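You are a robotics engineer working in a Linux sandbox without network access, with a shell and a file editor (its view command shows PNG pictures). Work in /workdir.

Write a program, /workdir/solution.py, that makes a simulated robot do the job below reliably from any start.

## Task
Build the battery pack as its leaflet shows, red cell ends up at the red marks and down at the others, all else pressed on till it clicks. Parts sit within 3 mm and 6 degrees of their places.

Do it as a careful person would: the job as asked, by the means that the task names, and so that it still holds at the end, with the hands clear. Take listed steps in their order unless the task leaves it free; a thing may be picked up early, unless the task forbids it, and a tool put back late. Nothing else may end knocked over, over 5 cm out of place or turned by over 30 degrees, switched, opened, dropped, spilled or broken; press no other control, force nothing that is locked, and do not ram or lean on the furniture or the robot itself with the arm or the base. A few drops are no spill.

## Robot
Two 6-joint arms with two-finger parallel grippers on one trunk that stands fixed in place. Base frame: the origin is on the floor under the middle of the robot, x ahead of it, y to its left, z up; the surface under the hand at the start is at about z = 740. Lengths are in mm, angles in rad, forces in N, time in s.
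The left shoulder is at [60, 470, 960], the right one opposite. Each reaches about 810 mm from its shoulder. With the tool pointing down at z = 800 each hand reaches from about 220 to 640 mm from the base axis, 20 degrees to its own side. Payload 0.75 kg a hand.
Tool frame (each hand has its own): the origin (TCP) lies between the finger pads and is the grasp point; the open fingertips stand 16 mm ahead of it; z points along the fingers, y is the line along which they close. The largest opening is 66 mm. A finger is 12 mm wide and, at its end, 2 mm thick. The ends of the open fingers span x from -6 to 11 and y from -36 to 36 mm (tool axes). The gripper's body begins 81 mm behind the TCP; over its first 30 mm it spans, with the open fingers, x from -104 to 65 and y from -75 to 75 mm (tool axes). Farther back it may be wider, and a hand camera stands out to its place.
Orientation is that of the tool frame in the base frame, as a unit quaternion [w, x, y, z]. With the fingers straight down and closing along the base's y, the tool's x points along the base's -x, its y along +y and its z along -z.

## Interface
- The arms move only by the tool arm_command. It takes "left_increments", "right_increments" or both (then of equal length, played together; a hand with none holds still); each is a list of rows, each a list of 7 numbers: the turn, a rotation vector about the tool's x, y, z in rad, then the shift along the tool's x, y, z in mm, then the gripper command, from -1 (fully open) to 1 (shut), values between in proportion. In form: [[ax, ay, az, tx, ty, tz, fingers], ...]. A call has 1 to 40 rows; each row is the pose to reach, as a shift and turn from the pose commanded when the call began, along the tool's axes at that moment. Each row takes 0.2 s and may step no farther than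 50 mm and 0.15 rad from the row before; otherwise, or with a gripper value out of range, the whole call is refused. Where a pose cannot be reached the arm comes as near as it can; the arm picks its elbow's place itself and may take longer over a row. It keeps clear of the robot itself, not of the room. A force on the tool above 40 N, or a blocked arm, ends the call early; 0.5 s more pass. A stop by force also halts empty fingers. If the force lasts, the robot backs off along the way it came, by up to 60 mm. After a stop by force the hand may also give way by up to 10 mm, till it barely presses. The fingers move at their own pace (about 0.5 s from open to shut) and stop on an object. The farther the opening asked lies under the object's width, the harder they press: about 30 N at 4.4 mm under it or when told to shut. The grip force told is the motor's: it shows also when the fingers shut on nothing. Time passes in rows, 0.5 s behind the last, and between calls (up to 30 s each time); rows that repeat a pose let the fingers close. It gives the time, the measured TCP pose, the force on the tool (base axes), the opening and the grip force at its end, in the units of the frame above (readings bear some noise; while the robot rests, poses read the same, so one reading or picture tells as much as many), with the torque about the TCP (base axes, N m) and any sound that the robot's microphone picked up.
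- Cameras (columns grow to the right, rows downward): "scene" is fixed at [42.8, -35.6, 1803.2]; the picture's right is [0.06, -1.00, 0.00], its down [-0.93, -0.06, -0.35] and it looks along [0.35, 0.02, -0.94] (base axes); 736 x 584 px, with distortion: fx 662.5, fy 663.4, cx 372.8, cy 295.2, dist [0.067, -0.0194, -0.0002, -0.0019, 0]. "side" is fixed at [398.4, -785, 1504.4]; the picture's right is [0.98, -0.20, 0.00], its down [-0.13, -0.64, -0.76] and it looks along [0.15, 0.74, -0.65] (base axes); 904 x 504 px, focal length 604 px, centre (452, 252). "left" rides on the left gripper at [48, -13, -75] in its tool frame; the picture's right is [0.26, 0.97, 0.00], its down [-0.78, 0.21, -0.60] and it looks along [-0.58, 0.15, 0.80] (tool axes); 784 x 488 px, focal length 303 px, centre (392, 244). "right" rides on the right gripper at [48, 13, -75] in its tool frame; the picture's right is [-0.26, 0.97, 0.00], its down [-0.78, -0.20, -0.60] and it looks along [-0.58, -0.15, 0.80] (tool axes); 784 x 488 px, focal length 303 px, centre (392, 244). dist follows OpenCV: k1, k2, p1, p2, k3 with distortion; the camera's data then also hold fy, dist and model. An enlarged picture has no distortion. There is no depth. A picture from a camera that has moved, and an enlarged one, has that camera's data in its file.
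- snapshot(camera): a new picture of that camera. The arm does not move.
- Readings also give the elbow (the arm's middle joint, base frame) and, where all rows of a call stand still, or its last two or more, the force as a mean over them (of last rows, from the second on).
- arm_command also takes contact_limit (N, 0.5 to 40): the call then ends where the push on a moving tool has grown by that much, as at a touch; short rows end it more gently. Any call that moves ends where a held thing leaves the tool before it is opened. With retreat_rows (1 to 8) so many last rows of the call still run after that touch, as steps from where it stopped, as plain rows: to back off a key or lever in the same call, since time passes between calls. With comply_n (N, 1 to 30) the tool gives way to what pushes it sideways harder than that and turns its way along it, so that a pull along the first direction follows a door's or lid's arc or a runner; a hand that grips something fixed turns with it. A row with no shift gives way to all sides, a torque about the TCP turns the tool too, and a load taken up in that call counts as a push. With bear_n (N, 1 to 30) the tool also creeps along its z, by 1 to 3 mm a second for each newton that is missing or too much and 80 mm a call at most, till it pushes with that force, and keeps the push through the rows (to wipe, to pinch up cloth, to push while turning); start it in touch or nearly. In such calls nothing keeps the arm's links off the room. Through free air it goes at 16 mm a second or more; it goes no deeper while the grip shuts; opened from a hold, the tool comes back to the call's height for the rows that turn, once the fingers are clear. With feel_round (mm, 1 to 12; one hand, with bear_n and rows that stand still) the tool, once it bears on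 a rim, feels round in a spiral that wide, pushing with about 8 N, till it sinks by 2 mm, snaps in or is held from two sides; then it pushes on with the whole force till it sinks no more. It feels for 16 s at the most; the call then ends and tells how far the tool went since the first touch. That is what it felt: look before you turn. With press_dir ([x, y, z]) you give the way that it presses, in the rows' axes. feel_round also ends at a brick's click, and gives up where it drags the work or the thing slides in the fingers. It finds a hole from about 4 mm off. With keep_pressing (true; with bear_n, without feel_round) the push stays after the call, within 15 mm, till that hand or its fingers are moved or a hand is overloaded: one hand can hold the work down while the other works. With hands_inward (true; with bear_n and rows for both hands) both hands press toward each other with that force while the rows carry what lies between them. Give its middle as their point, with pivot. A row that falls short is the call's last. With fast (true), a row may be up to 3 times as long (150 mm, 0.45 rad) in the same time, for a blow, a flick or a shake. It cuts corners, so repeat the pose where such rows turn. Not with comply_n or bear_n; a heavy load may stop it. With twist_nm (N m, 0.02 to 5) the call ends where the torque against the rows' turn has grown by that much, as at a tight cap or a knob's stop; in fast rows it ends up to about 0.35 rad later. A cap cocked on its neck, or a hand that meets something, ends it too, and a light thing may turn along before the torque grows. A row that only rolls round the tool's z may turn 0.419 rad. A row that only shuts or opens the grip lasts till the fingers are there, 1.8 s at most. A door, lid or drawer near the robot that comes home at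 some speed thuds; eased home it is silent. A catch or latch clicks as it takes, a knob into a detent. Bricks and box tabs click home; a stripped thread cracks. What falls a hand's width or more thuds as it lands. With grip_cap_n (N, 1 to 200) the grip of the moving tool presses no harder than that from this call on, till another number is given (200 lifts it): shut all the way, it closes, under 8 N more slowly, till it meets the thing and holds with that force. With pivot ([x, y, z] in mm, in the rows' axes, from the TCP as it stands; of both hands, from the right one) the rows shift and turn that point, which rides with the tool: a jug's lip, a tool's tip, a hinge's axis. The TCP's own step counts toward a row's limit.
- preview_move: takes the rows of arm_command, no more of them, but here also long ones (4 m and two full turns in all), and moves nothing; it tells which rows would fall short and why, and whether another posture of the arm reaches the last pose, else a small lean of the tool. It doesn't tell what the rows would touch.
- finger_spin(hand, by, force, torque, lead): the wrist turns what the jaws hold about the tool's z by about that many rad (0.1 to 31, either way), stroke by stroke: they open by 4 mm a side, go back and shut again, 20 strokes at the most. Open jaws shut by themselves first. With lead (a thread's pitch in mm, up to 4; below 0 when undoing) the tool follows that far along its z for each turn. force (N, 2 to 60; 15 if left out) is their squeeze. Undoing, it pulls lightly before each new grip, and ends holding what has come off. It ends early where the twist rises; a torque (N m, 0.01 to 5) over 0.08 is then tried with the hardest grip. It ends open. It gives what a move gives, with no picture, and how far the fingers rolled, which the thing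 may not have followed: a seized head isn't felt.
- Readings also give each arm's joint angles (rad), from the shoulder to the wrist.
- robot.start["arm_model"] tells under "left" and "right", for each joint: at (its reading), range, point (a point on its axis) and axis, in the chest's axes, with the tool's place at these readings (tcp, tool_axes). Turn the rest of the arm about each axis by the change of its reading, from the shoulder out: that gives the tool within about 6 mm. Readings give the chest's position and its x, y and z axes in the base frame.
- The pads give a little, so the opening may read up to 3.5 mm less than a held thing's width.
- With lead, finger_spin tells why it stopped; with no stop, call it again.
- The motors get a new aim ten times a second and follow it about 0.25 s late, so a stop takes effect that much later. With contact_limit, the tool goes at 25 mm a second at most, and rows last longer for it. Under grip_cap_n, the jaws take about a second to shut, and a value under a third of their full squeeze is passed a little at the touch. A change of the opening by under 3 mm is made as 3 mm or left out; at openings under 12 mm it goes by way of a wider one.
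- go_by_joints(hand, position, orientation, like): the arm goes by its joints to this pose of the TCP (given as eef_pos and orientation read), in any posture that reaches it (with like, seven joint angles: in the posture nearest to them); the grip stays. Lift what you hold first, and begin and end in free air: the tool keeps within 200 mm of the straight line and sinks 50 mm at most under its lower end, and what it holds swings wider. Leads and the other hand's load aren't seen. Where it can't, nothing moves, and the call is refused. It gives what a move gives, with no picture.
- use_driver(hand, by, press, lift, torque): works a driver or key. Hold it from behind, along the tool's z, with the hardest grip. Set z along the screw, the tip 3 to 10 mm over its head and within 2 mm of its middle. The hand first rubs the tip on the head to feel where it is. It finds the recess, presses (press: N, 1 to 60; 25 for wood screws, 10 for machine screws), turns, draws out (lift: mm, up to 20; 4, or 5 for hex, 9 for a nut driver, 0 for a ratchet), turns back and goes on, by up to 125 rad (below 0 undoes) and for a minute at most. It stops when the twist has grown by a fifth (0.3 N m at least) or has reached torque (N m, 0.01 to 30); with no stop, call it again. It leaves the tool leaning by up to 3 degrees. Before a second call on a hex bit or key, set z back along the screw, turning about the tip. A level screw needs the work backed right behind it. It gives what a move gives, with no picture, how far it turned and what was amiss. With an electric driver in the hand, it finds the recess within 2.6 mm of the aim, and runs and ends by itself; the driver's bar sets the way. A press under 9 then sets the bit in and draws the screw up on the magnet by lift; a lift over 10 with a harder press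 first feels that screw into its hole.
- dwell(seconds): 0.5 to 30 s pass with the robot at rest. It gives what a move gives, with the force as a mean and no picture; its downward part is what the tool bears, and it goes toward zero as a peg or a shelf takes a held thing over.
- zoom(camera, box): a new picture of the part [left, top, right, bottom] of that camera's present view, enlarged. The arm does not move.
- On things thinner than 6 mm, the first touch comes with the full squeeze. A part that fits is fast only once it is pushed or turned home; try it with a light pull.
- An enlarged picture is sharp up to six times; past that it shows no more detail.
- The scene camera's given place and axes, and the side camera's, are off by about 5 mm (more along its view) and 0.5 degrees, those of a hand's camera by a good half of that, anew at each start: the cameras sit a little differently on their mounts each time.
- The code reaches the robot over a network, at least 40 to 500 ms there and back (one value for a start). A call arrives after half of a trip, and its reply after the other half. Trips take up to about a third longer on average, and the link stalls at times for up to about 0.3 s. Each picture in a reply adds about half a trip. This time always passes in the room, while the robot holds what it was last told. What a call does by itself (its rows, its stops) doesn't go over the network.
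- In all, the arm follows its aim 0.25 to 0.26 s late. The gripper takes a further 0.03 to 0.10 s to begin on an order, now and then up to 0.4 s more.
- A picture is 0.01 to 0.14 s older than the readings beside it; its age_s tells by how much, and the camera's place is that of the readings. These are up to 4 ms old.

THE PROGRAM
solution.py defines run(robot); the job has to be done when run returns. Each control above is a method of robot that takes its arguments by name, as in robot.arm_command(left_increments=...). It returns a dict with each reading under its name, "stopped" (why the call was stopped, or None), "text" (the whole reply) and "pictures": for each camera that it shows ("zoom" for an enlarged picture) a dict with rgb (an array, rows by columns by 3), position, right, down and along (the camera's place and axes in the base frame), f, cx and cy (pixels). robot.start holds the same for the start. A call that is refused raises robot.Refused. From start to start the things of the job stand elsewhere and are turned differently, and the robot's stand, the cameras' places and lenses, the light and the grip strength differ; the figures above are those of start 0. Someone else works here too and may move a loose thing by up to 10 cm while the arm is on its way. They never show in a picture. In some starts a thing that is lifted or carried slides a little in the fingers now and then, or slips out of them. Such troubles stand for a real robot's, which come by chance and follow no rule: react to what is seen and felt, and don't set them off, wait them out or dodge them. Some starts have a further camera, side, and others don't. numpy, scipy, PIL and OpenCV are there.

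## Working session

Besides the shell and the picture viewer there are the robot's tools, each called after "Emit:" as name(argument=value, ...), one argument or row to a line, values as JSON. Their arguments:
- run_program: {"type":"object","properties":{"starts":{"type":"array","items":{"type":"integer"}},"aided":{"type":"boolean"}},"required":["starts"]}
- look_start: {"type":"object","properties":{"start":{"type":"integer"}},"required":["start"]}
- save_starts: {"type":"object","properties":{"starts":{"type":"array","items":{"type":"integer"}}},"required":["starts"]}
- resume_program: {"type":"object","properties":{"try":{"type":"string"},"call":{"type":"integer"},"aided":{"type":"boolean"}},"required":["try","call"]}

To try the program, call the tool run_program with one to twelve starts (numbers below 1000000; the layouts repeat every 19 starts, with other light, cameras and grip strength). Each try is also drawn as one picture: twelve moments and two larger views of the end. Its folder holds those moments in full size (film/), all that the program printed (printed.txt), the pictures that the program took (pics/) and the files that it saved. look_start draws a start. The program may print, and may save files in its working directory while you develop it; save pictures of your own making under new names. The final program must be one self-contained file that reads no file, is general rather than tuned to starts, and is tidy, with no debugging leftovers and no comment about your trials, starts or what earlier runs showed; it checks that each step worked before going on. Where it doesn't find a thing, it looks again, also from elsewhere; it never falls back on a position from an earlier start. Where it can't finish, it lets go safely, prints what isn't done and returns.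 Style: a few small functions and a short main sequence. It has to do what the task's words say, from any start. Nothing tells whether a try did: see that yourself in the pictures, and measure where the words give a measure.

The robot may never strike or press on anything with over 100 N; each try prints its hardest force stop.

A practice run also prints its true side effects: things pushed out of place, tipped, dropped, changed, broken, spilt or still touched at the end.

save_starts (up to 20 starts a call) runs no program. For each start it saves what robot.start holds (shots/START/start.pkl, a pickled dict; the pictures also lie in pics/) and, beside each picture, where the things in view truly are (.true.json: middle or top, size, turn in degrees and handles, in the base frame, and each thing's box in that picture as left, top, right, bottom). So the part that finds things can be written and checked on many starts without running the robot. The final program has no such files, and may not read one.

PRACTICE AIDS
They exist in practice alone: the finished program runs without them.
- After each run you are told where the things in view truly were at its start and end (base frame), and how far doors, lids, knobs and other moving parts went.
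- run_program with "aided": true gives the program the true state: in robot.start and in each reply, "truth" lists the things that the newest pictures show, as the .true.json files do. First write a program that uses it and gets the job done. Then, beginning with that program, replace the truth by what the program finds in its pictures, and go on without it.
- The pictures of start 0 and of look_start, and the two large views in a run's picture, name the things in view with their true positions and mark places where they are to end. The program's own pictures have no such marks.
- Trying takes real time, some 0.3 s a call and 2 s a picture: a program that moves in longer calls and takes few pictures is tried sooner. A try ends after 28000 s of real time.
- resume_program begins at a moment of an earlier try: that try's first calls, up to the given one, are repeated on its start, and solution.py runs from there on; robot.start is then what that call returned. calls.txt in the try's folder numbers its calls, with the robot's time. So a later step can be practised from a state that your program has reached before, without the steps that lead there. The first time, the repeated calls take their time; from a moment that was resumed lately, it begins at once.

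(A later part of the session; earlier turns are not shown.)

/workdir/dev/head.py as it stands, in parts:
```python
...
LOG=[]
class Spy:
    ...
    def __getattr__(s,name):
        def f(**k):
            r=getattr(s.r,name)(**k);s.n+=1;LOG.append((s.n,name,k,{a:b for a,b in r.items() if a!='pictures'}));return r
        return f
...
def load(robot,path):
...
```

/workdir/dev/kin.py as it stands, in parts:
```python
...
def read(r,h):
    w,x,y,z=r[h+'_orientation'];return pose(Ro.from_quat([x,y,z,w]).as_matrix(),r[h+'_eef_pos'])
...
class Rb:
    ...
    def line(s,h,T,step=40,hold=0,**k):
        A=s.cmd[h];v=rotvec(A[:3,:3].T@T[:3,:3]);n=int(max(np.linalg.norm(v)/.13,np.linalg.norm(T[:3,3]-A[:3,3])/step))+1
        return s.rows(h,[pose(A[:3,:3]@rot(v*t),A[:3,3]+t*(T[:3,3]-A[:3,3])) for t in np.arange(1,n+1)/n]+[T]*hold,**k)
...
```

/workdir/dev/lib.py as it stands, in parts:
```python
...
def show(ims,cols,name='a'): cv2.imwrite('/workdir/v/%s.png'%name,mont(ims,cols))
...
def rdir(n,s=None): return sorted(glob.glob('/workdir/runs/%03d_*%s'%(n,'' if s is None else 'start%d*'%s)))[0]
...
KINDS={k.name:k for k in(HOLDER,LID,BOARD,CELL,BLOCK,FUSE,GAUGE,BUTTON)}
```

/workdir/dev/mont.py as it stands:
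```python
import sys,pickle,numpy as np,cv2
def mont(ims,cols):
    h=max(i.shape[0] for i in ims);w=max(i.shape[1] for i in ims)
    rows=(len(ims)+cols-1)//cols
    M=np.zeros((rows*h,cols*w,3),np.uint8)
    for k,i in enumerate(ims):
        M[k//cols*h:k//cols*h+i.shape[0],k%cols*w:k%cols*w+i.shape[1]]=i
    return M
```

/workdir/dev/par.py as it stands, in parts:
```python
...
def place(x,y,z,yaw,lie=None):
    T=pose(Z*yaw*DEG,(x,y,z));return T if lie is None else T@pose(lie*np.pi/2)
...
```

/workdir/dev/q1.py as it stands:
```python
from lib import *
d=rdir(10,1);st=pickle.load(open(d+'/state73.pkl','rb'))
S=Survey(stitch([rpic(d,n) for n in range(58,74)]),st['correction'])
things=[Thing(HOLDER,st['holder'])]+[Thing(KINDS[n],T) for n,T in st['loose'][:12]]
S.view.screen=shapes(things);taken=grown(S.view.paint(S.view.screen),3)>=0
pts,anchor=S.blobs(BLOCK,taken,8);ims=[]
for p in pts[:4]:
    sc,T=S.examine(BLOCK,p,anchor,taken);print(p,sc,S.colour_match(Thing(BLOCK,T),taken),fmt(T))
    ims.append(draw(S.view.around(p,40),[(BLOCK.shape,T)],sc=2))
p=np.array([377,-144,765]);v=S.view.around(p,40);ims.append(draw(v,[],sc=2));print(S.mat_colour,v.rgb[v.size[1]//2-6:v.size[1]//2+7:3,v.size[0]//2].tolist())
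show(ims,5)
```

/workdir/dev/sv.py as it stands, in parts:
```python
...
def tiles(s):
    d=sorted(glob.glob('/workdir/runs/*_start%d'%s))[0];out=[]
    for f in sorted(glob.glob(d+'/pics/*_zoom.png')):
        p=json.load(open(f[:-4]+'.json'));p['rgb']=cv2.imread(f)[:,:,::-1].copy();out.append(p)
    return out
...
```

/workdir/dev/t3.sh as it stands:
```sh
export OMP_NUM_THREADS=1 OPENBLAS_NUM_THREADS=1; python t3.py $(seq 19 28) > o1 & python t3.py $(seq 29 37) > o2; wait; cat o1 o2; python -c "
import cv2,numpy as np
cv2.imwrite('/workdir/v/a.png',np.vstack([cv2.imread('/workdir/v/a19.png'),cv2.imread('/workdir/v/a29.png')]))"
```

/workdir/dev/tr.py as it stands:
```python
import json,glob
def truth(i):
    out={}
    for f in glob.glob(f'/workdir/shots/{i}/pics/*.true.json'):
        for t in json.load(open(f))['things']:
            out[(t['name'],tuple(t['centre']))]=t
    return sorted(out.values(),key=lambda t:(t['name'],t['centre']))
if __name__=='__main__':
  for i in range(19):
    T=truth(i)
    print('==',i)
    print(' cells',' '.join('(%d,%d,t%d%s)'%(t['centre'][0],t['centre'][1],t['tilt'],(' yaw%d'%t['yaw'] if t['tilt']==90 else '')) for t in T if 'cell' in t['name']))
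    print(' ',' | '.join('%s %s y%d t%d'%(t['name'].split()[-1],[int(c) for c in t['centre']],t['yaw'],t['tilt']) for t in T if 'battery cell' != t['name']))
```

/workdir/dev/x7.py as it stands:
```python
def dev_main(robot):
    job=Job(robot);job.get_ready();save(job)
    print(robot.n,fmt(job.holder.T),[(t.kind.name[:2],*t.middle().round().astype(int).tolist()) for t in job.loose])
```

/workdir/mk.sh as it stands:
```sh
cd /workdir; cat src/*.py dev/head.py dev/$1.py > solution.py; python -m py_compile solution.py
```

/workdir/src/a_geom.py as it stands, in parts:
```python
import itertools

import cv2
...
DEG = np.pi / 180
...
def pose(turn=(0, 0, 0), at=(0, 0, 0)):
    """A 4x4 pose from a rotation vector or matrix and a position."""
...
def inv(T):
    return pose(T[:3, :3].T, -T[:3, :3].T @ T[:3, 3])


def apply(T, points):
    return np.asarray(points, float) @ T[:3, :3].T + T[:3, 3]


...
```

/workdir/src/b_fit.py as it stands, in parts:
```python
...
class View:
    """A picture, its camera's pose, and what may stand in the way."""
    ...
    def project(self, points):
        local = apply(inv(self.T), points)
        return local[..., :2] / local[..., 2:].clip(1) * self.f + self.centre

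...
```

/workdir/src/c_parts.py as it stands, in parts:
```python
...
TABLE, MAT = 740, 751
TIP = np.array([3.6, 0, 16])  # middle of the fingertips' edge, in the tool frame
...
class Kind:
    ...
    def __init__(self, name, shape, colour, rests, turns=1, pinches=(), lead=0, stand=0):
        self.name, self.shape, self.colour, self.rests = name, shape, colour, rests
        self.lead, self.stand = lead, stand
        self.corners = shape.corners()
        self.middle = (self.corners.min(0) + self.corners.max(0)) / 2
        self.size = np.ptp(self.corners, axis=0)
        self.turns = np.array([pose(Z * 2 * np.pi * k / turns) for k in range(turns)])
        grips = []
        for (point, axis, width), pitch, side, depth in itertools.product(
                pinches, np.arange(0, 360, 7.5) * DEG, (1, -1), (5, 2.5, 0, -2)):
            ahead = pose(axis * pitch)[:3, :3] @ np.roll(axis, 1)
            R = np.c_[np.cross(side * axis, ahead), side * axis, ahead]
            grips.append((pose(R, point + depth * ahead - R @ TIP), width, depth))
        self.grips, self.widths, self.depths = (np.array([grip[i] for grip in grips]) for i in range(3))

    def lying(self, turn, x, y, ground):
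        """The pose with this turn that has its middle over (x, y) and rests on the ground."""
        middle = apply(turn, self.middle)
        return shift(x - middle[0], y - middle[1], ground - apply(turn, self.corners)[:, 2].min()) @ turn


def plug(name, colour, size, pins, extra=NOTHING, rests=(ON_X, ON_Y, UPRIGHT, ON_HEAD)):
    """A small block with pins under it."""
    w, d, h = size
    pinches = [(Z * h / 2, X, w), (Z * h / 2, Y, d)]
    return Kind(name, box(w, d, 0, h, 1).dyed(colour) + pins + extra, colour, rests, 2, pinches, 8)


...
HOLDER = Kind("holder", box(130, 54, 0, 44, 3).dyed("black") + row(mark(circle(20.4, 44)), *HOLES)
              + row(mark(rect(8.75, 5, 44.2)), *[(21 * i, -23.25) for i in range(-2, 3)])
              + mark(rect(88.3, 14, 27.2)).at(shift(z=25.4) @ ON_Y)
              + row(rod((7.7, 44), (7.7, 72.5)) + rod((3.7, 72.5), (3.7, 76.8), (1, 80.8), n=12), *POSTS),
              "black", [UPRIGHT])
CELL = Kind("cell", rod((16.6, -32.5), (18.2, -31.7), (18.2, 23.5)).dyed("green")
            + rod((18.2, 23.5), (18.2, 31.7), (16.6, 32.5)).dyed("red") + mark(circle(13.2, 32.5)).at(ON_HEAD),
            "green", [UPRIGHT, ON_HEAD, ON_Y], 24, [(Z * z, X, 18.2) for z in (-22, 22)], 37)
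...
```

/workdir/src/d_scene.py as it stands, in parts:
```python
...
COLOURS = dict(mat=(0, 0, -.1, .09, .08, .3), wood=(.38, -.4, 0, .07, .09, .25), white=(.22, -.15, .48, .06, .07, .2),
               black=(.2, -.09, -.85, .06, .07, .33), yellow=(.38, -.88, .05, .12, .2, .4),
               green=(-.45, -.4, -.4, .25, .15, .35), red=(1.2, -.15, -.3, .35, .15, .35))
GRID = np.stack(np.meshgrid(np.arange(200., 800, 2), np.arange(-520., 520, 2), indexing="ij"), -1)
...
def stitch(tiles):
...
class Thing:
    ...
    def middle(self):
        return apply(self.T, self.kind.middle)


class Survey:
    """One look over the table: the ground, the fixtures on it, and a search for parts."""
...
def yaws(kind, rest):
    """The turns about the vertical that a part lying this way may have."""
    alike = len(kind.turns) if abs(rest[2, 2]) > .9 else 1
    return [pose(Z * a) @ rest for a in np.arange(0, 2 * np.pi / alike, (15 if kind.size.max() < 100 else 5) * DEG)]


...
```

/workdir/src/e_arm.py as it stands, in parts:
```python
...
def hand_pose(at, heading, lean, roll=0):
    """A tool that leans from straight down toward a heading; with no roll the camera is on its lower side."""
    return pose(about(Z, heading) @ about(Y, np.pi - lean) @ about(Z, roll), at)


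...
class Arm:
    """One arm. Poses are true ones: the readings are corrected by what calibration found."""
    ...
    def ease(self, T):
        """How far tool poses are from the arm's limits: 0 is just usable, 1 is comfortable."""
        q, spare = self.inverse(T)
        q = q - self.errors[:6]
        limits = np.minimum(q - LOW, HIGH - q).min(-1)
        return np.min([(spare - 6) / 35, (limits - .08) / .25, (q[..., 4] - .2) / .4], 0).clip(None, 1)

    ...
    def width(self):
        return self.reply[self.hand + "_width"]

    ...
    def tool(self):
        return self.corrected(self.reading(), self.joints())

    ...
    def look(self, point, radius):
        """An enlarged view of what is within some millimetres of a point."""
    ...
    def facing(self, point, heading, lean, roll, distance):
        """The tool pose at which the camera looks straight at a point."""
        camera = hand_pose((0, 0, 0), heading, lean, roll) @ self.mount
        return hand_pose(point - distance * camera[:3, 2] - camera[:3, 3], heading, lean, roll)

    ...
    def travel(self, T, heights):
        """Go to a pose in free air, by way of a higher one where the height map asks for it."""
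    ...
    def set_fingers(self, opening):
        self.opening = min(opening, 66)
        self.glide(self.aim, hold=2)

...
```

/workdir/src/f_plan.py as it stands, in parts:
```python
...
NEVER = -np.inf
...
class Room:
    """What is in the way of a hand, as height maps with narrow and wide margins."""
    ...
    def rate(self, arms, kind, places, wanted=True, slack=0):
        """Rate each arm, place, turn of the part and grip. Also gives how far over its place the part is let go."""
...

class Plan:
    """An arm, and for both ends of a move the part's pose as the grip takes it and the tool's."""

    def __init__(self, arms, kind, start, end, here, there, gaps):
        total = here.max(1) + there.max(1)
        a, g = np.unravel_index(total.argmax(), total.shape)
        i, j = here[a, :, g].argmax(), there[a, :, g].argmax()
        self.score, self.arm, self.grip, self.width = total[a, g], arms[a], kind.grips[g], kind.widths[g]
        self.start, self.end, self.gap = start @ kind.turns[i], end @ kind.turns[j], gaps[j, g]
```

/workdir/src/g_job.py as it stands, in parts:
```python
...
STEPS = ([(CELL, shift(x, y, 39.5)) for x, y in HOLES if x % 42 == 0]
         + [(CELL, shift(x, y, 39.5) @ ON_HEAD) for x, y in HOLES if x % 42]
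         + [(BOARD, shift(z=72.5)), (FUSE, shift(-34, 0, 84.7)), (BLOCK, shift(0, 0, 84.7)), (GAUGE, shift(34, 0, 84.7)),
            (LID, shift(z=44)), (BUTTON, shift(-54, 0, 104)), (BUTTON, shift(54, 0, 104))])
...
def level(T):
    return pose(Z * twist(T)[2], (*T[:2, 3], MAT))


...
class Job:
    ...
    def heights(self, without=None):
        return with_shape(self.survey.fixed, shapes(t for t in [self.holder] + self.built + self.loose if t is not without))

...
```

View /workdir/v/a.png

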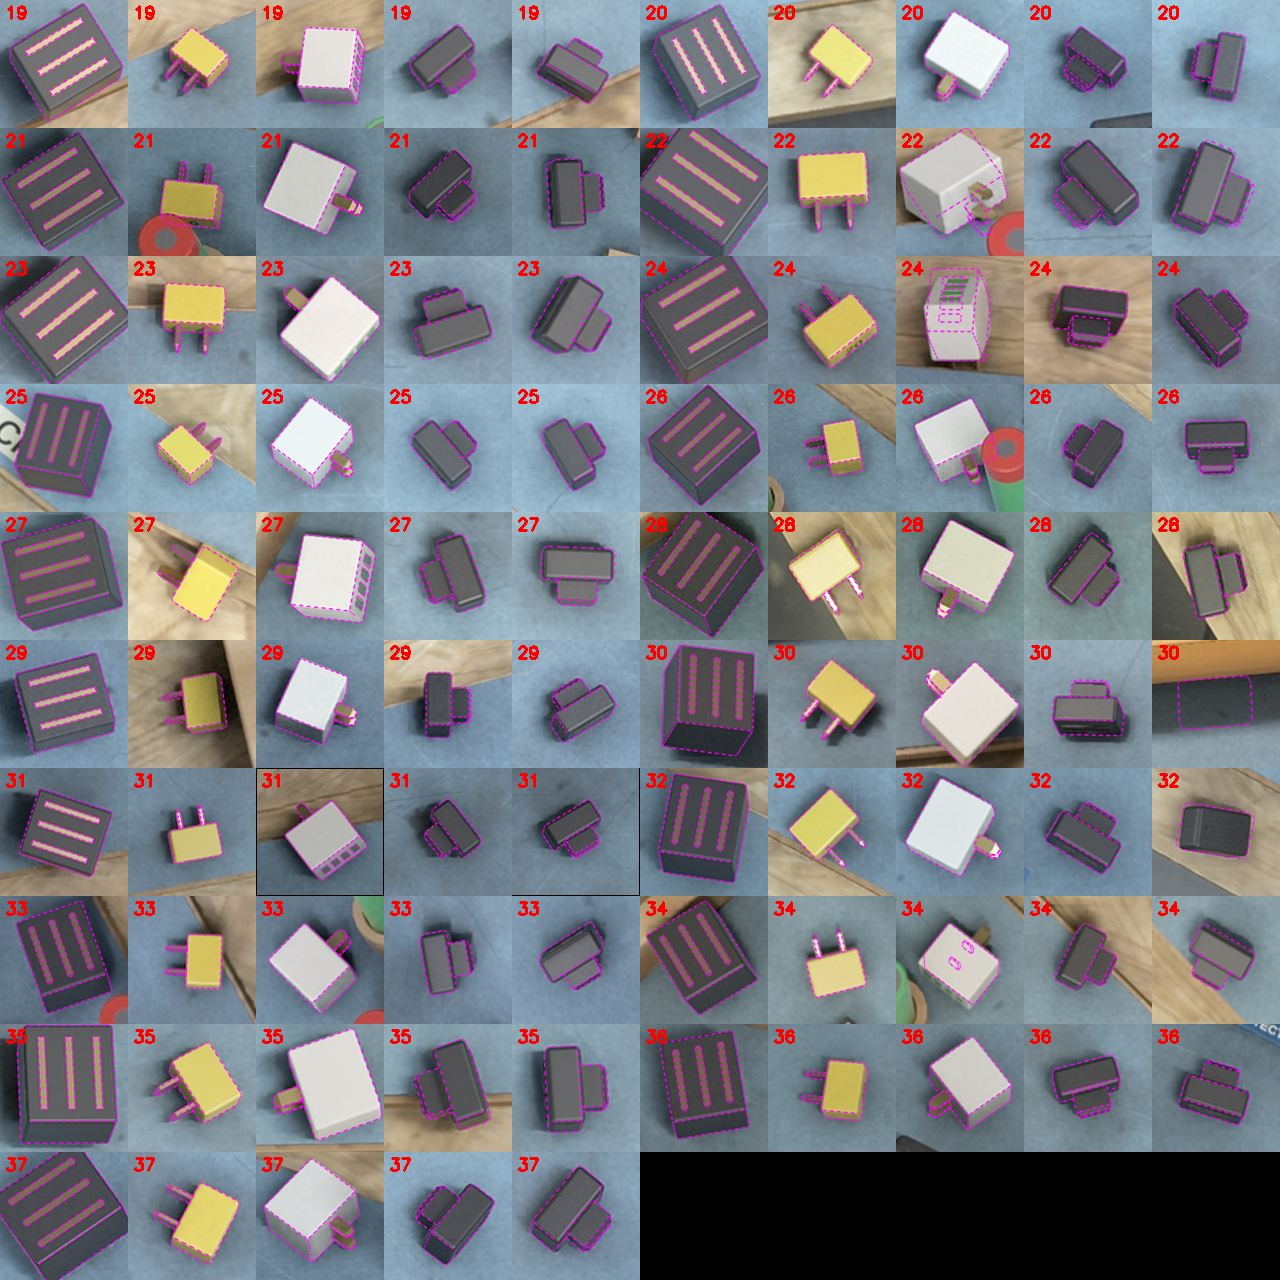

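```bash
cd /workdir/dev && ls ../runs/010_start1/pics | grep png | tail -20 | tr '\n' ' '; tail -19 ../runs/010_start1/calls.txt | tr '\n' ';'
```

```text
058_zoom.png 062_zoom.png 065_zoom.png 067_scene.png 068_zoom.png 069_zoom.png 070_zoom.png 071_zoom.png 072_zoom.png 073_zoom.png 074_zoom.png 075_zoom.png 076_zoom.png 077_zoom.png 078_zoom.png 079_zoom.png 080_zoom.png 081_zoom.png 082_zoom.png 083_zoom.png 55 66.8 s zoom;56 70.2 s go_by_joints;57 73.8 s snapshot;58 74.0 s zoom;59 74.2 s zoom;60 74.3 s zoom;61 74.5 s zoom;62 74.7 s zoom;63 74.8 s zoom;64 75.0 s zoom;65 75.2 s zoom;66 75.4 s zoom;67 75.5 s zoom;68 75.7 s zoom;69 75.9 s zoom;70 76.0 s zoom;71 76.2 s zoom;72 76.4 s zoom;73 76.6 s zoom;
```

```bash
cd /workdir/dev && sed -i 's/range(58,74)/range(68,84)/' q1.py && python q1.py; python - <<'E'
import re
s=open('/workdir/dev/head.py').read()
s=s.replace("""            r=getattr(s.r,name)(**k);s.n+=1;LOG.append((s.n,name,k,{a:b for a,b in r.items() if a!='pictures'}));return r""",
"""            s.m+=1
            try: r=getattr(s.r,name)(**k)
            except s.Refused as e: LOG.append((s.n,'refused '+name,k,dict(text=str(e)),s.m));raise
            s.n+=1;LOG.append((s.n,name,k,{a:b for a,b in r.items() if a!='pictures'},s.m));return r""").replace("s.n=n\n","s.n=n;s.m=0\n")
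open('/workdir/dev/head.py','w').write(s)
E
```

```text
[200. -60. 764.] 0.30507434923080456 0.091650886551362 [ 76.7 -56.6 -56.8] [211.  -36.9 755. ]
[200. -58. 764.] 0.32111813600982664 0.08026512712051248 [-81.3  60.3  81.5] [202.8 -47.7 753. ]
[200. -56. 764.] 0.3356703391924978 0.031382382180012325 [ 56.8  76.8 -56.6] [196.1 -27.8 753. ]
[572.  30. 764.] 0.6631389825648598 0.3899588507797597 [ 84.8 -36.  -36. ] [574.3  42.8 766. ]
[ 79.  98. 116.] [[86, 80, 77], [92, 88, 87], [100, 95, 96], [99, 95, 97], [97, 93, 95]]
```

View /workdir/v/a.png

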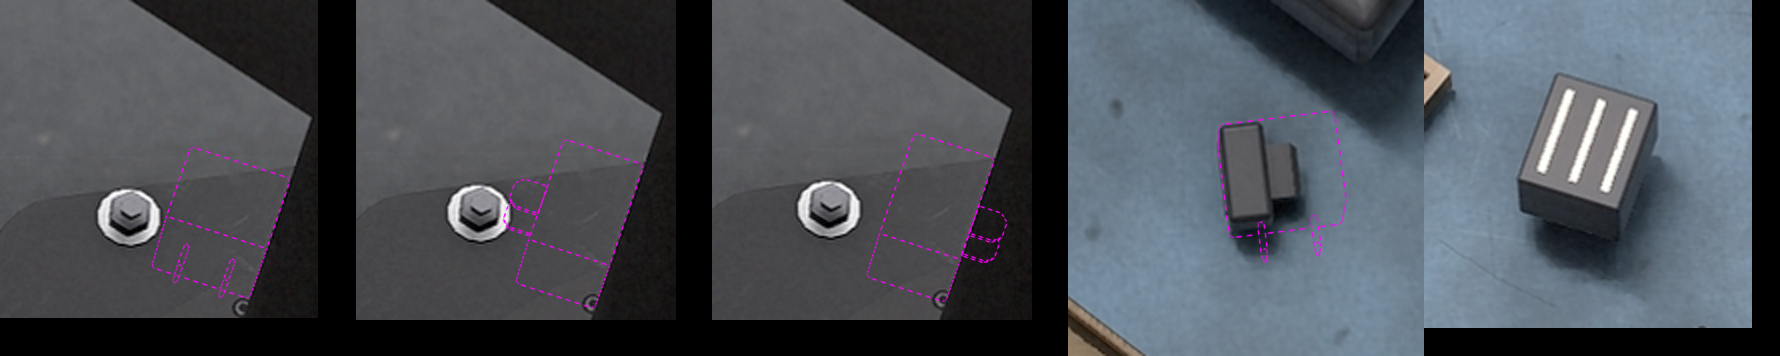

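```bash
cd /workdir && sed -i 's/black=(.2, -.09, -.85, .06, .07, .33)/black=(.22, -.12, -.65, .06, .07, .45)/' src/d_scene.py && sed -i 's/self.table = (leaflet + opened(dark, 20) == 0) \& /self.table = (leaflet + opened(dark, 20) == 0) \& (GRID[..., 0] > 240) \& /' src/d_scene.py && cd dev && python q1.py && bash t3.sh
```

```text
[406. -92. 764.] 0.5651114342873693 0.3139279214729254 [ 22.6  88.9 -22.3] [400.3 -85.1 764. ]
[570.  30. 764.] 0.6745190061657034 0.4007517376258161 [ 84.7 -36.1 -36. ] [574.3  42.8 766. ]
[ 778. -114.  764.] 0.6417476041588169 0.45131954606591945 [-57.8  76.1  57.6] [ 774.5 -125.4  753. ]
[ 378. -144.  764.] 1.2859118306940853 0.44692764163487625 [ -0.1  -0.9 108.4] [ 376.8 -144.5  759.4]
[ 79.  98. 116.] [[86, 80, 77], [92, 88, 87], [100, 95, 96], [99, 95, 97], [97, 93, 95]]
19 (1.7) ho 1.49 li 1.26 bo 1.46 ce 1.09 te 1.43 fu 1.56 ga 1.26 bu 1.47 | gauge 15 t90
20 (0.6) ho 1.41 li 1.32 bo 1.46 ce 1.12 te 1.32 fu 1.56 ga 1.50 bu 1.18
21 (0.7) ho 1.55 li 1.33 bo 1.52 ce 1.09 te 1.51 fu 1.66 ga 1.67 bu 1.60
22 (1.0) ho 1.47 li 1.21 bo 1.46 ce 1.02 te 1.20 fu 1.72 ga 0.91 bu 1.18 | gauge 9 t89
23 (0.8) ho 1.55 li 1.25 bo 1.51 ce 0.98 te 1.29 fu 1.65 ga 1.55 bu 1.50
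24 (0.7) ho 1.43 li 1.37 bo 1.52 ce 0.96 te 1.48 fu 1.61 ga 0.94 bu 1.46 | gauge 9 t0
25 (1.0) ho 1.41 li 1.41 bo 1.51 ce 1.03 te 1.37 fu 1.58 ga 1.50 bu 1.50
26 (0.6) ho 1.43 li 1.30 bo 1.54 ce 1.09 te 1.53 fu 1.68 ga 1.39 bu 1.47
27 (1.0) ho 1.53 li 1.37 bo 1.52 ce 1.02 te 1.44 fu 1.38 ga 1.49 bu 1.40
28 (0.8) ho 1.54 li 1.22 bo 1.47 ce 1.02 te 1.31 fu 0.95 ga 1.62 bu 1.44
29 (0.7) ho 1.46 li 1.37 bo 1.52 ce 1.08 te 1.52 fu 1.45 ga 1.50 bu 1.49
30 (0.7) ho 1.50 li 1.18 bo 1.45 ce 1.04 te 1.28 fu 1.65 ga 1.57 bu 0.84
31 (0.4) ho 1.48 li 1.33 bo 1.46 ce 1.08 te 1.41 fu 1.70 ga 1.48 bu 1.43
32 (1.2) ho 1.47 li 1.28 bo 1.58 ce 1.07 te 1.53 fu 1.77 ga 1.58 bu 1.45 | button 7 t0
33 (0.7) ho 1.55 li 1.23 bo 1.63 ce 1.05 te 1.47 fu 1.66 ga 1.50 bu 1.47
34 (0.7) ho 1.51 li 1.29 bo 1.54 ce 1.03 te 1.51 fu 1.50 ga 1.37 bu 1.40 | gauge 5 t178
35 (1.1) ho 1.47 li 1.38 bo 1.52 ce 1.07 te 1.35 fu 1.62 ga 1.72 bu 1.49 | cell 11 t178
36 (0.9) ho 1.44 li 1.29 bo 1.58 ce 1.00 te 1.43 fu 1.57 ga 1.46 bu 1.52
37 (1.3) ho 1.44 li 1.34 bo 1.60 ce 1.03 te 1.57 fu 1.68 ga 1.32 bu 1.49
```

```bash
cd /workdir && ls src dev/head.py dev/x7.py mk.sh runs | tr '\n' ' ' && wc -l src/*.py
```

```text
dev/head.py dev/x7.py mk.sh  runs: 002_start0 003_start0 004_start0 005_start0 006_start1 006_start4 007_start19 007_start20 007_start21 007_start22 007_start23 007_start24 007_start25 007_start26 007_start27 007_start28 008_start29 008_start30 008_start31 008_start32 008_start33 008_start34 008_start35 008_start36 008_start37 009_start1 009_start4 010_start1 010_start4  src: a_geom.py b_fit.py c_parts.py d_scene.py e_arm.py f_plan.py g_job.py   150 src/a_geom.py
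  146 src/b_fit.py
   72 src/c_parts.py
  188 src/d_scene.py
  248 src/e_arm.py
   65 src/f_plan.py
   43 src/g_job.py
  912 total
```

```bash
cd /workdir && python - <<'E'
s=open('src/a_geom.py').read()
s=s.replace("import itertools\n","import copy\nimport itertools\n")
open('src/a_geom.py','w').write(s)
s=open('src/c_parts.py').read()
s=s.replace('''    def lying(self''','''    def held_by(self, grip, width):
        """The same kind with this as its only grip."""
        kind = copy.copy(self)
        kind.grips, kind.widths, kind.depths = grip[None], np.array([width]), np.zeros(1)
        return kind

    def nearest_turn(self, T, like):
        """Of the poses that look the same as T, the one nearest to another."""
        poses = T @ self.turns
        return poses[(poses[:, :3, :3] * like[:3, :3]).sum((1, 2)).argmax()]

    def lying(self''')
open('src/c_parts.py','w').write(s)
s=open('src/f_plan.py').read()
s=s[:s.index("class Plan:")]+'''class Plan:
    """An arm and its grip for one move, and the part's pose at both ends as that grip takes it."""

    def __init__(self, arms, thing, end, here, there, gaps):
        kind, total = thing.kind, here.max(1) + there.max(1)
        a, g = np.unravel_index(total.argmax(), total.shape)
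        i, j = here[a, :, g].argmax(), there[a, :, g].argmax()
        self.score, self.arm, self.grip, self.width = total[a, g], arms[a], kind.grips[g], kind.widths[g]
        self.thing, self.start, self.end, self.gap = thing, thing.T @ kind.turns[i], end @ kind.turns[j], gaps[j, g]
        self.final = True


def free_spots(heights):
    """The roomiest places on the mat: to the right, in the middle and to the left."""
    room = cv2.distanceTransform(np.uint8(heights == MAT), cv2.DIST_L2, 5).clip(0, 30) - abs(GRID[..., 0] - 400) / 30
    zones = [room * (abs(GRID[..., 1] - y) < 75) for y in (-200, -30, 140)]
    return [GRID.reshape(-1, 2)[zone.argmax()] for zone in zones if zone.max() > 12]


def relay(arms, thing, room, there):
    """A move that lays a part down where it can be taken up in a way that suits its place."""
    kind = thing.kind
    places = np.array([kind.lying(turn, *spot, MAT) for spot in free_spots(room.heights)
                       for rest in kind.stable for turn in yaws(kind, rest)[::2]])
    here = room.rate(arms, kind, thing.T[None])[0]
    between, gaps = room.rate(arms, kind, places, np.maximum(here, there).max((0, 1, 2)) > NEVER)
    inward, onward = ((between.max(2) + end.max(2)).max((0, 2)) for end in (here, there))
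    best = (inward + onward.clip(-9) + 2 * np.minimum(inward, onward.clip(-9))).argmax()
    plan = Plan(arms, thing, places[best], here[:, 0], between[:, best], gaps[best])
    plan.score, plan.final = min(inward[best], max(onward[best], 0)) - 2, False
    return plan
'''
open('src/f_plan.py','w').write(s)
s=open('src/c_parts.py').read()
s=s.replace('''        self.lead, self.stand = lead, stand
''','''        self.lead, self.stand = lead, stand
        self.stable = [rest for rest in rests if abs(rest[2, 2]) < .5 or turns != 2]
''')
open('src/c_parts.py','w').write(s)
E
cat >> src/g_job.py <<'E'

    def plan(self, things, goal):
        """The best move that brings one of these parts to the goal, or nearer to it."""
        kind = things[0].kind
        there, gaps = Room(self.heights()).rate(self.arms, kind, goal[None], slack=kind.lead / 2)
        plans = []
        for thing in things:
            here = Room(self.heights(thing)).rate(self.arms, kind, thing.T[None], there.max((0, 1, 2)) > NEVER)[0]
            plans.append(Plan(self.arms, thing, goal, here[:, 0], there[:, 0], gaps[0]))
        for thing in things:
            if max(plan.score for plan in plans) < 3:
                plans.append(relay(self.arms, thing, Room(self.heights(thing)), there))
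        return max(plans, key=lambda plan: plan.score)
E
cat > dev/p1.py <<'E'
from sv import *
from tr import truth
import types
def fake_arms():
    st=pickle.load(open('/workdir/shots/0/start.pkl','rb'));r=types.SimpleNamespace(start=st)
    return [Arm(r,h) for h in('left','right')]
def world(s):
    things=[Thing(KINDS[n],T) for n,T in pickle.load(open('/workdir/dev/things%d.pkl'%s,'rb'))]
    b=[t for t in truth(s%19) if 'board' in t['name']][0]['centre']
    H=pose(Z*-np.pi/2,(512,b[1]+190,751));C=H@inv(level(things[0].T))
    for t in things: t.T=C@t.T
    job=Job.__new__(Job);job.arms=fake_arms();job.holder=Thing(HOLDER,H);job.loose=things[1:];job.built=[];job.survey=Survey(stitch(tiles(s)),C)
    return job
def desc(T): return 'lean%.0f head%.0f cam%s tiltY%.0f'%(np.degrees(np.arccos(-T[2,2])),np.degrees(np.arctan2(T[1,2],T[0,2])),'up' if T[2,0]>.2 else 'dn' if T[2,0]<-.2 else 'side',np.degrees(np.arcsin(T[2,1])))
if __name__=='__main__':
  for s in map(int,sys.argv[2:]):
    job=world(s);line='%d:'%(s%19);t0=time.time()
    for kind,seat in STEPS:
      line+=' '+(kind.name[:2] if kind is not CELL else '')
      for k in range(3):
        goal=job.holder.T@seat
        p=job.plan([t for t in job.loose if t.kind is kind and (kind is not CELL or t.T[2,2]*seat[2,2]>-.5)],goal);t=p.thing
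        if sys.argv[1]=='v' and kind is not CELL: print(kind.name,p.arm.hand,'%.1f'%p.score,t.middle().round(),'w',p.width,'gap %.0f'%p.gap,desc(p.start@p.grip),'->',desc(p.end@p.grip),apply(p.grip,TIP).round(1),p.end[:3,3].round())
        line+='%s%.1f'%(p.arm.hand[0].upper(),p.score)
        if p.final or p.score==NEVER: break
        t.T=p.end
      job.loose.remove(t);job.built.append(Thing(kind,goal))
    print(line,'(%.0fs)'%(time.time()-t0))
E
cd dev; export OMP_NUM_THREADS=1 OPENBLAS_NUM_THREADS=1; python p1.py q $(seq 19 28) > o1 2>&1 & python p1.py q $(seq 29 37) > o2 2>&1; wait; cat o1 o2
```

```text
0: L6.9 L5.0 L6.7 L5.2 L5.7 L-inf L5.6 L5.4 L5.2 L5.0 boR6.1 fuL-inf teR7.0 gaL-inf liR6.7 buL5.9 buR5.9 (6s)
1: R7.0 L5.0 L6.7 L5.2 L5.7 L4.2 L5.6 L5.4 L5.2 L5.0 boR6.8 fuL3.5L5.7 teR7.0 gaL4.6R6.6 liR7.0 buR3.8 buL-inf (6s)
2: L6.9 L5.0 R6.8 L5.2 L5.7 L4.2 L5.6 L5.4 L5.2 L5.0 boR6.8 fuL5.5 teR6.7 gaL4.1 liR7.0 buR4.9 buL-inf (5s)
3: L6.9 L5.0 L6.7 L5.2 L5.7 L4.2 L5.6 L5.4 L5.2 L5.0 boR3.9R6.5 fuL3.7L5.7 teR5.9 gaL2.1R5.7 liR6.3 buR4.1 buL3.9R5.9 (7s)
4: L6.9 L5.0 R6.9 L5.2 L5.7 L4.2 L5.6 L5.4 L5.2 L5.0 boR5.1 fuL-inf teR5.7 gaR4.0 liR7.0 buL5.8 buR5.9 (5s)
5: R7.1 R4.9 L5.8 L4.7 L4.6 L3.7R5.7 L5.1 L4.8 L4.7 L4.4 boR7.0 fuR5.6 teR7.1 gaL3.7R5.7 liR6.8 buL5.6 buR3.9R5.9 (7s)
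6: L6.9 L5.0 L6.7 L5.2 L2.9R5.6 L2.2R4.8 L5.6 L5.4 L5.2 L5.0 boR6.7 fuL-inf teL6.4 gaL4.5R6.6 liR6.8 buR5.2 buR5.8 (7s)
7: R7.0 R5.2 L5.8 L4.7 L4.5 L3.7R5.7 L5.1 L4.8 L4.7 L4.4 boR7.0 fuL3.8R5.8 teR7.1 gaL4.5R6.6 liR7.1 buR3.2 buR3.9R5.9 (8s)
8: L7.1 L5.6 L7.0 L5.7 L6.6 L4.6 L6.0 L5.7 L5.7 L5.5 boR6.3 fuL-inf teL7.0 gaL2.3R5.7 liL7.0 buR3.7L5.7 buL1.7R5.9 (7s)
9: L6.9 L5.0 R6.8 L5.2 L5.6 L2.8R4.8 L5.6 L5.4 L5.2 L5.0 boR6.7 fuR5.5 teL5.4 gaL-inf liR7.0 buL5.5 buR3.9R5.9 (6s)
10: R7.0 L5.0 L6.7 L5.2 L5.7 L4.2 L5.6 L5.4 L5.2 L5.0 boR6.8 fuL3.7L5.7 teR5.6 gaL-inf liR7.0 buR5.1 buR3.1R5.9 (6s)
11: R7.0 L5.0 L6.7 R5.3 L5.7 L4.2 L5.6 L5.4 L5.2 L5.0 boR6.8 fuL-inf teL6.5 gaL-inf liR7.0 buR5.2 buR5.9 (6s)
12: L6.9 L5.0 R6.9 L5.2 L5.7 L3.9 L5.6 L5.4 L5.2 L5.0 boR6.6 fuR5.5 teR5.5 gaL4.6R6.6 liR6.7 buR3.9L5.9 buL3.8R5.8 (6s)
13: R7.0 L5.0 L6.7 L5.2 L5.7 L4.2 L5.6 L5.4 L5.2 L5.0 boR6.8 fuL5.6 teL5.3 gaR5.7 liR7.0 buL6.5 buR5.9 (5s)
14: L6.9 L5.0 R6.9 L5.2 L5.7 L4.1 L5.6 L5.4 L5.2 L5.0 boR6.8 fuL-inf teL5.2 gaL4.6R6.6 liR6.8 buR5.1 buR5.9 (6s)
15: L6.8 L5.0 L6.7 L5.2 L5.7 L3.9 L5.6 L5.4 L5.2 L5.0 boR6.8 fuR3.6 teL3.9 gaL-2.0L2.4R4.7 liL5.8 buR5.0 buL-inf (6s)
16: R7.0 L5.0 L6.7 L5.2 L5.7 L4.2 L5.6 L5.4 L5.2 L5.0 boR6.8 fuR4.6 teR6.9 gaR6.7 liR5.0R7.0 buL5.9 buR5.8 (6s)
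17: L6.9 L5.0 L6.7 L5.2 L5.7 L4.2 L5.6 L5.4 L5.2 L5.0 boR6.7 fuL5.5 teR5.0 gaL-inf liR7.0 buR3.9L5.9 buR4.5 (6s)
18: R7.0 L5.0 L6.7 L5.2 L5.7 L4.0 L5.6 L5.4 L5.2 L5.0 boR6.8 fuR4.6 teR6.6 gaL-inf liR7.0 buR5.2 buR5.9 (5s)
```

```bash
cd /workdir && python - <<'E'
s=open('src/c_parts.py').read()
s=s.replace("pinches = [(Z * h / 2, X, w), (Z * h / 2, Y, d)]","pinches = [(Z * h / 2, X, w), (Z * h / 2, Y, d), (Z * (h - 8) / 2, Z, h + 8)]")
open('src/c_parts.py','w').write(s)
E
cd dev; cat > p2.py <<'E'
from p1 import *
for s in map(int,sys.argv[1:]):
    job=world(s);H=job.holder.T
    early={id(t):job.heights(t) for t in job.loose}
    for kind,seat in STEPS:
        c=[t for t in job.loose if t.kind is kind and (kind is not CELL or t.T[2,2]*seat[2,2]>-.5)]
        r=lambda t,h:Room(h).rate(job.arms,kind,t.T[None])[0]
        t=max(c,key=lambda t:r(t,job.heights(t)).max())
        now=r(t,job.heights(t))
        if now.max()<1.5:
            e,g=r(t,early[id(t)]),r(t,job.survey.ground)
            print(s%19,kind.name,t.middle().round(),'z->',t.T[:3,2].round(1),'now %.1f early %.1f bare %.1f'%(now.max(),e.max(),g.max()),'fixed %.1f'%r(t,job.survey.fixed).max())
        job.loose.remove(t);job.built.append(Thing(kind,H@seat))
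E
export OMP_NUM_THREADS=1 OPENBLAS_NUM_THREADS=1; python p2.py $(seq 19 28) > o1 2>&1 & python p2.py $(seq 29 37) > o2 2>&1; wait; cat o1 o2
```

```text
0 cell [648. 113. 749.] z-> [-1.  -0.1 -0. ] now -inf early -inf bare -inf fixed -inf
0 fuse [607.  -8. 756.] z-> [ 0.4 -0.9  0. ] now -inf early -inf bare 1.6 fixed 1.6
0 gauge [625. 200. 748.] z-> [-0.5 -0.9 -0. ] now -inf early -inf bare -inf fixed -inf
1 button [572.  31. 758.] z-> [ 0.7 -0.7 -0. ] now -inf early -inf bare 2.7 fixed 2.5
2 button [586. -18. 758.] z-> [0.5 0.9 0. ] now -inf early -inf bare 2.3 fixed 2.3
3 gauge [634. 140. 752.] z-> [-0.5  0.9  0. ] now 1.3 early -inf bare 1.3 fixed 1.3
4 fuse [613.  25. 756.] z-> [ 1. -0.  0.] now -inf early -inf bare -inf fixed -inf
6 cell [672. 142. 749.] z-> [ 1. -0.  0.] now 1.2 early -inf bare 2.5 fixed 1.8
6 fuse [617.  40. 756.] z-> [-1.   0.2 -0. ] now -inf early -inf bare 1.4 fixed -inf
7 button [ 592. -146.  758.] z-> [ 0.1 -1.  -0. ] now 1.4 early 2.2 bare 3.2 fixed 3.2
10 gauge [582. -28. 759.] z-> [0.6 0.8 0. ] now -inf early -inf bare 2.6 fixed 2.6
11 fuse [573. -20. 756.] z-> [-0.7  0.7  0. ] now -inf early -inf bare 2.4 fixed 2.4
11 gauge [610. -12. 759.] z-> [ 0.8  0.6 -0. ] now -inf early -inf bare 1.8 fixed 1.8
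14 fuse [610.  17. 756.] z-> [ 0.9 -0.5 -0. ] now -inf early -inf bare 1.7 fixed 1.1
15 gauge [591.  85. 765.] z-> [-0.  0. -1.] now 1.0 early -inf bare 2.6 fixed 2.5
17 gauge [575.  30. 759.] z-> [ 0.9 -0.4 -0. ] now -inf early -inf bare 2.6 fixed 2.5
```

```bash
cd /workdir && cat > dev/x8.py <<'E'
def dev_main(robot):
    job=load(robot,'/workdir/runs/010_start1/state73.pkl');L,R=job.arms;h=job.heights();out=[]
    P=np.array([400,-120,930.])
    T=L.facing(P+[0,0,60],-80*DEG,50*DEG,0,330);print(L.ease(T));L.travel(T,h)
    for roll,op in((0,66),(0,25),(90,25),(180,25),(45,25)):
        T=hand_pose(P,10*DEG,0,roll*DEG);print(R.ease(T));R.travel(T,h);R.set_fingers(op)
        v=L.look(P+[0,0,75],130);out.append((v.picture,v.T,R.tool(),R.width()))
    R.travel(R.home,h)
    pickle.dump(out,open('hand.pkl','wb'))
E
bash mk.sh x8
```

```text
(no output)
```

Emit:
resume_program(
  try="runs/010_start1",
  call=73,
)

```text
start 1: the program ran to its end; ended at 101 s after 16 calls; force stops 0; side effects: none; picture: runs/011_start1/film.png
truly, at the start (base frame, mm): battery cell middle [556.0, 234.0, 783.0], turned -90.0 degrees; battery cell middle [556.0, 90.0, 783.0], turned -90.0 degrees; battery cell middle [469.0, 125.0, 783.0], turned -57.0 degrees; battery cell middle [496.0, 282.0, 783.0], turned -90.0 degrees; battery cell middle [587.0, 132.0, 783.0], turned -63.0 degrees; battery cell middle [452.0, 174.0, 783.0], turned 129.0 degrees; battery cell middle [556.0, 186.0, 783.0], turned -90.0 degrees; battery cell middle [459.0, 17.0, 783.0], turned 123.0 degrees; battery cell middle [556.0, 282.0, 783.0], turned -90.0 degrees; battery cell middle [433.0, 239.0, 783.0], turned -55.0 degrees; protection board middle [466.0, -220.0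, 767.0], turned -90.0 degrees; blade fuse middle [280.0, 21.0, 745.0], turned 42.0 degrees; terminal block middle [381.0, -144.0, 765.0], turned 108.0 degrees; charge gauge middle [391.0, -2.0, 759.0], turned 105.0 degrees; battery lid middle [561.0, -220.0, 781.0], turned -90.0 degrees; release button middle [572.0, 31.0, 758.0], turned 132.0 degrees
truly, at the end (base frame, mm): battery cell middle [556.0, 234.0, 783.0], turned -90.0 degrees; battery cell middle [556.0, 90.0, 783.0], turned -90.0 degrees; battery cell middle [469.0, 125.0, 783.0], turned -57.0 degrees; battery cell middle [496.0, 282.0, 783.0], turned -90.0 degrees; battery cell middle [587.0, 132.0, 783.0], turned -63.0 degrees; battery cell middle [452.0, 174.0, 783.0], turned 129.0 degrees; battery cell middle [556.0, 186.0, 783.0], turned -90.0 degrees; battery cell middle [459.0, 17.0, 783.0], turned 123.0 degrees; battery cell middle [556.0, 282.0, 783.0], turned -90.0 degrees; battery cell middle [433.0, 239.0, 783.0], turned -55.0 degrees; protection board middle [466.0, -220.0, 767.0], turned -90.0 degrees; blade fuse middle [280.0, 21.0, 745.0], turned 42.0 degrees; terminal block middle [381.0, -144.0, 765.0], turned 108.0 degrees; charge gauge middle [391.0, -2.0, 759.0], turned 105.0 degrees; battery lid middle [561.0, -220.0, 781.0], turned -90.0 degrees; release button middle [572.0, 31.0, 758.0], turned 132.0 degrees
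0.9502610145530719
1.0
1.0
1.0
1.0
1.0
```

```bash
cd /workdir/dev && cat > q2.py <<'E'
from lib import *
out=pickle.load(open(rdir(11,1)+'/hand.pkl','rb'));ims=[]
for k,(p,Tc,Tt,w) in enumerate(out):
    v=View(p,Tc);e=apply(inv(Tt),Tc[:3,3]);print(e,w)
    ax=1 if abs(e[0])>abs(e[1]) else 0
    a,z=np.meshgrid(np.arange(-120,120,.5),np.arange(-220,30,.5));P=np.zeros(a.shape+(3,));P[...,ax]=a;P[...,2]=z
    im=cv2.remap(v.rgb,v.project(apply(Tt,P)).astype(np.float32),None,cv2.INTER_LINEAR)[:,:,::-1]
    im=(255*(im/255)**.5).astype(np.uint8).copy()
    for g in range(-100,101,25): cv2.line(im,((g+120)*2,0),((g+120)*2,12),(0,0,255),1);cv2.putText(im,str(g),((g+120)*2-12,24),0,.35,(0,0,255),1);im[::8,(g+120)*2]=(0,0,255)
    for g in range(-200,21,20): cv2.putText(im,str(g),(0,(g+220)*2),0,.35,(0,0,255),1);im[(g+220)*2,::8]=(0,0,255)
    cv2.putText(im,'xy'[ax]+' w%d'%w,(380,480),0,.6,(0,0,255),2);ims.append(im)
show(ims,3)
E
python q2.py
```

```text
[ 48.65 329.9  -88.42] 66.0
[ 47.73 330.12 -88.95] 25.1
[328.92 -48.58 -89.02] 25.1
[ -51.76 -327.89  -88.34] 25.1
[267.68 195.98 -89.6 ] 25.1
```

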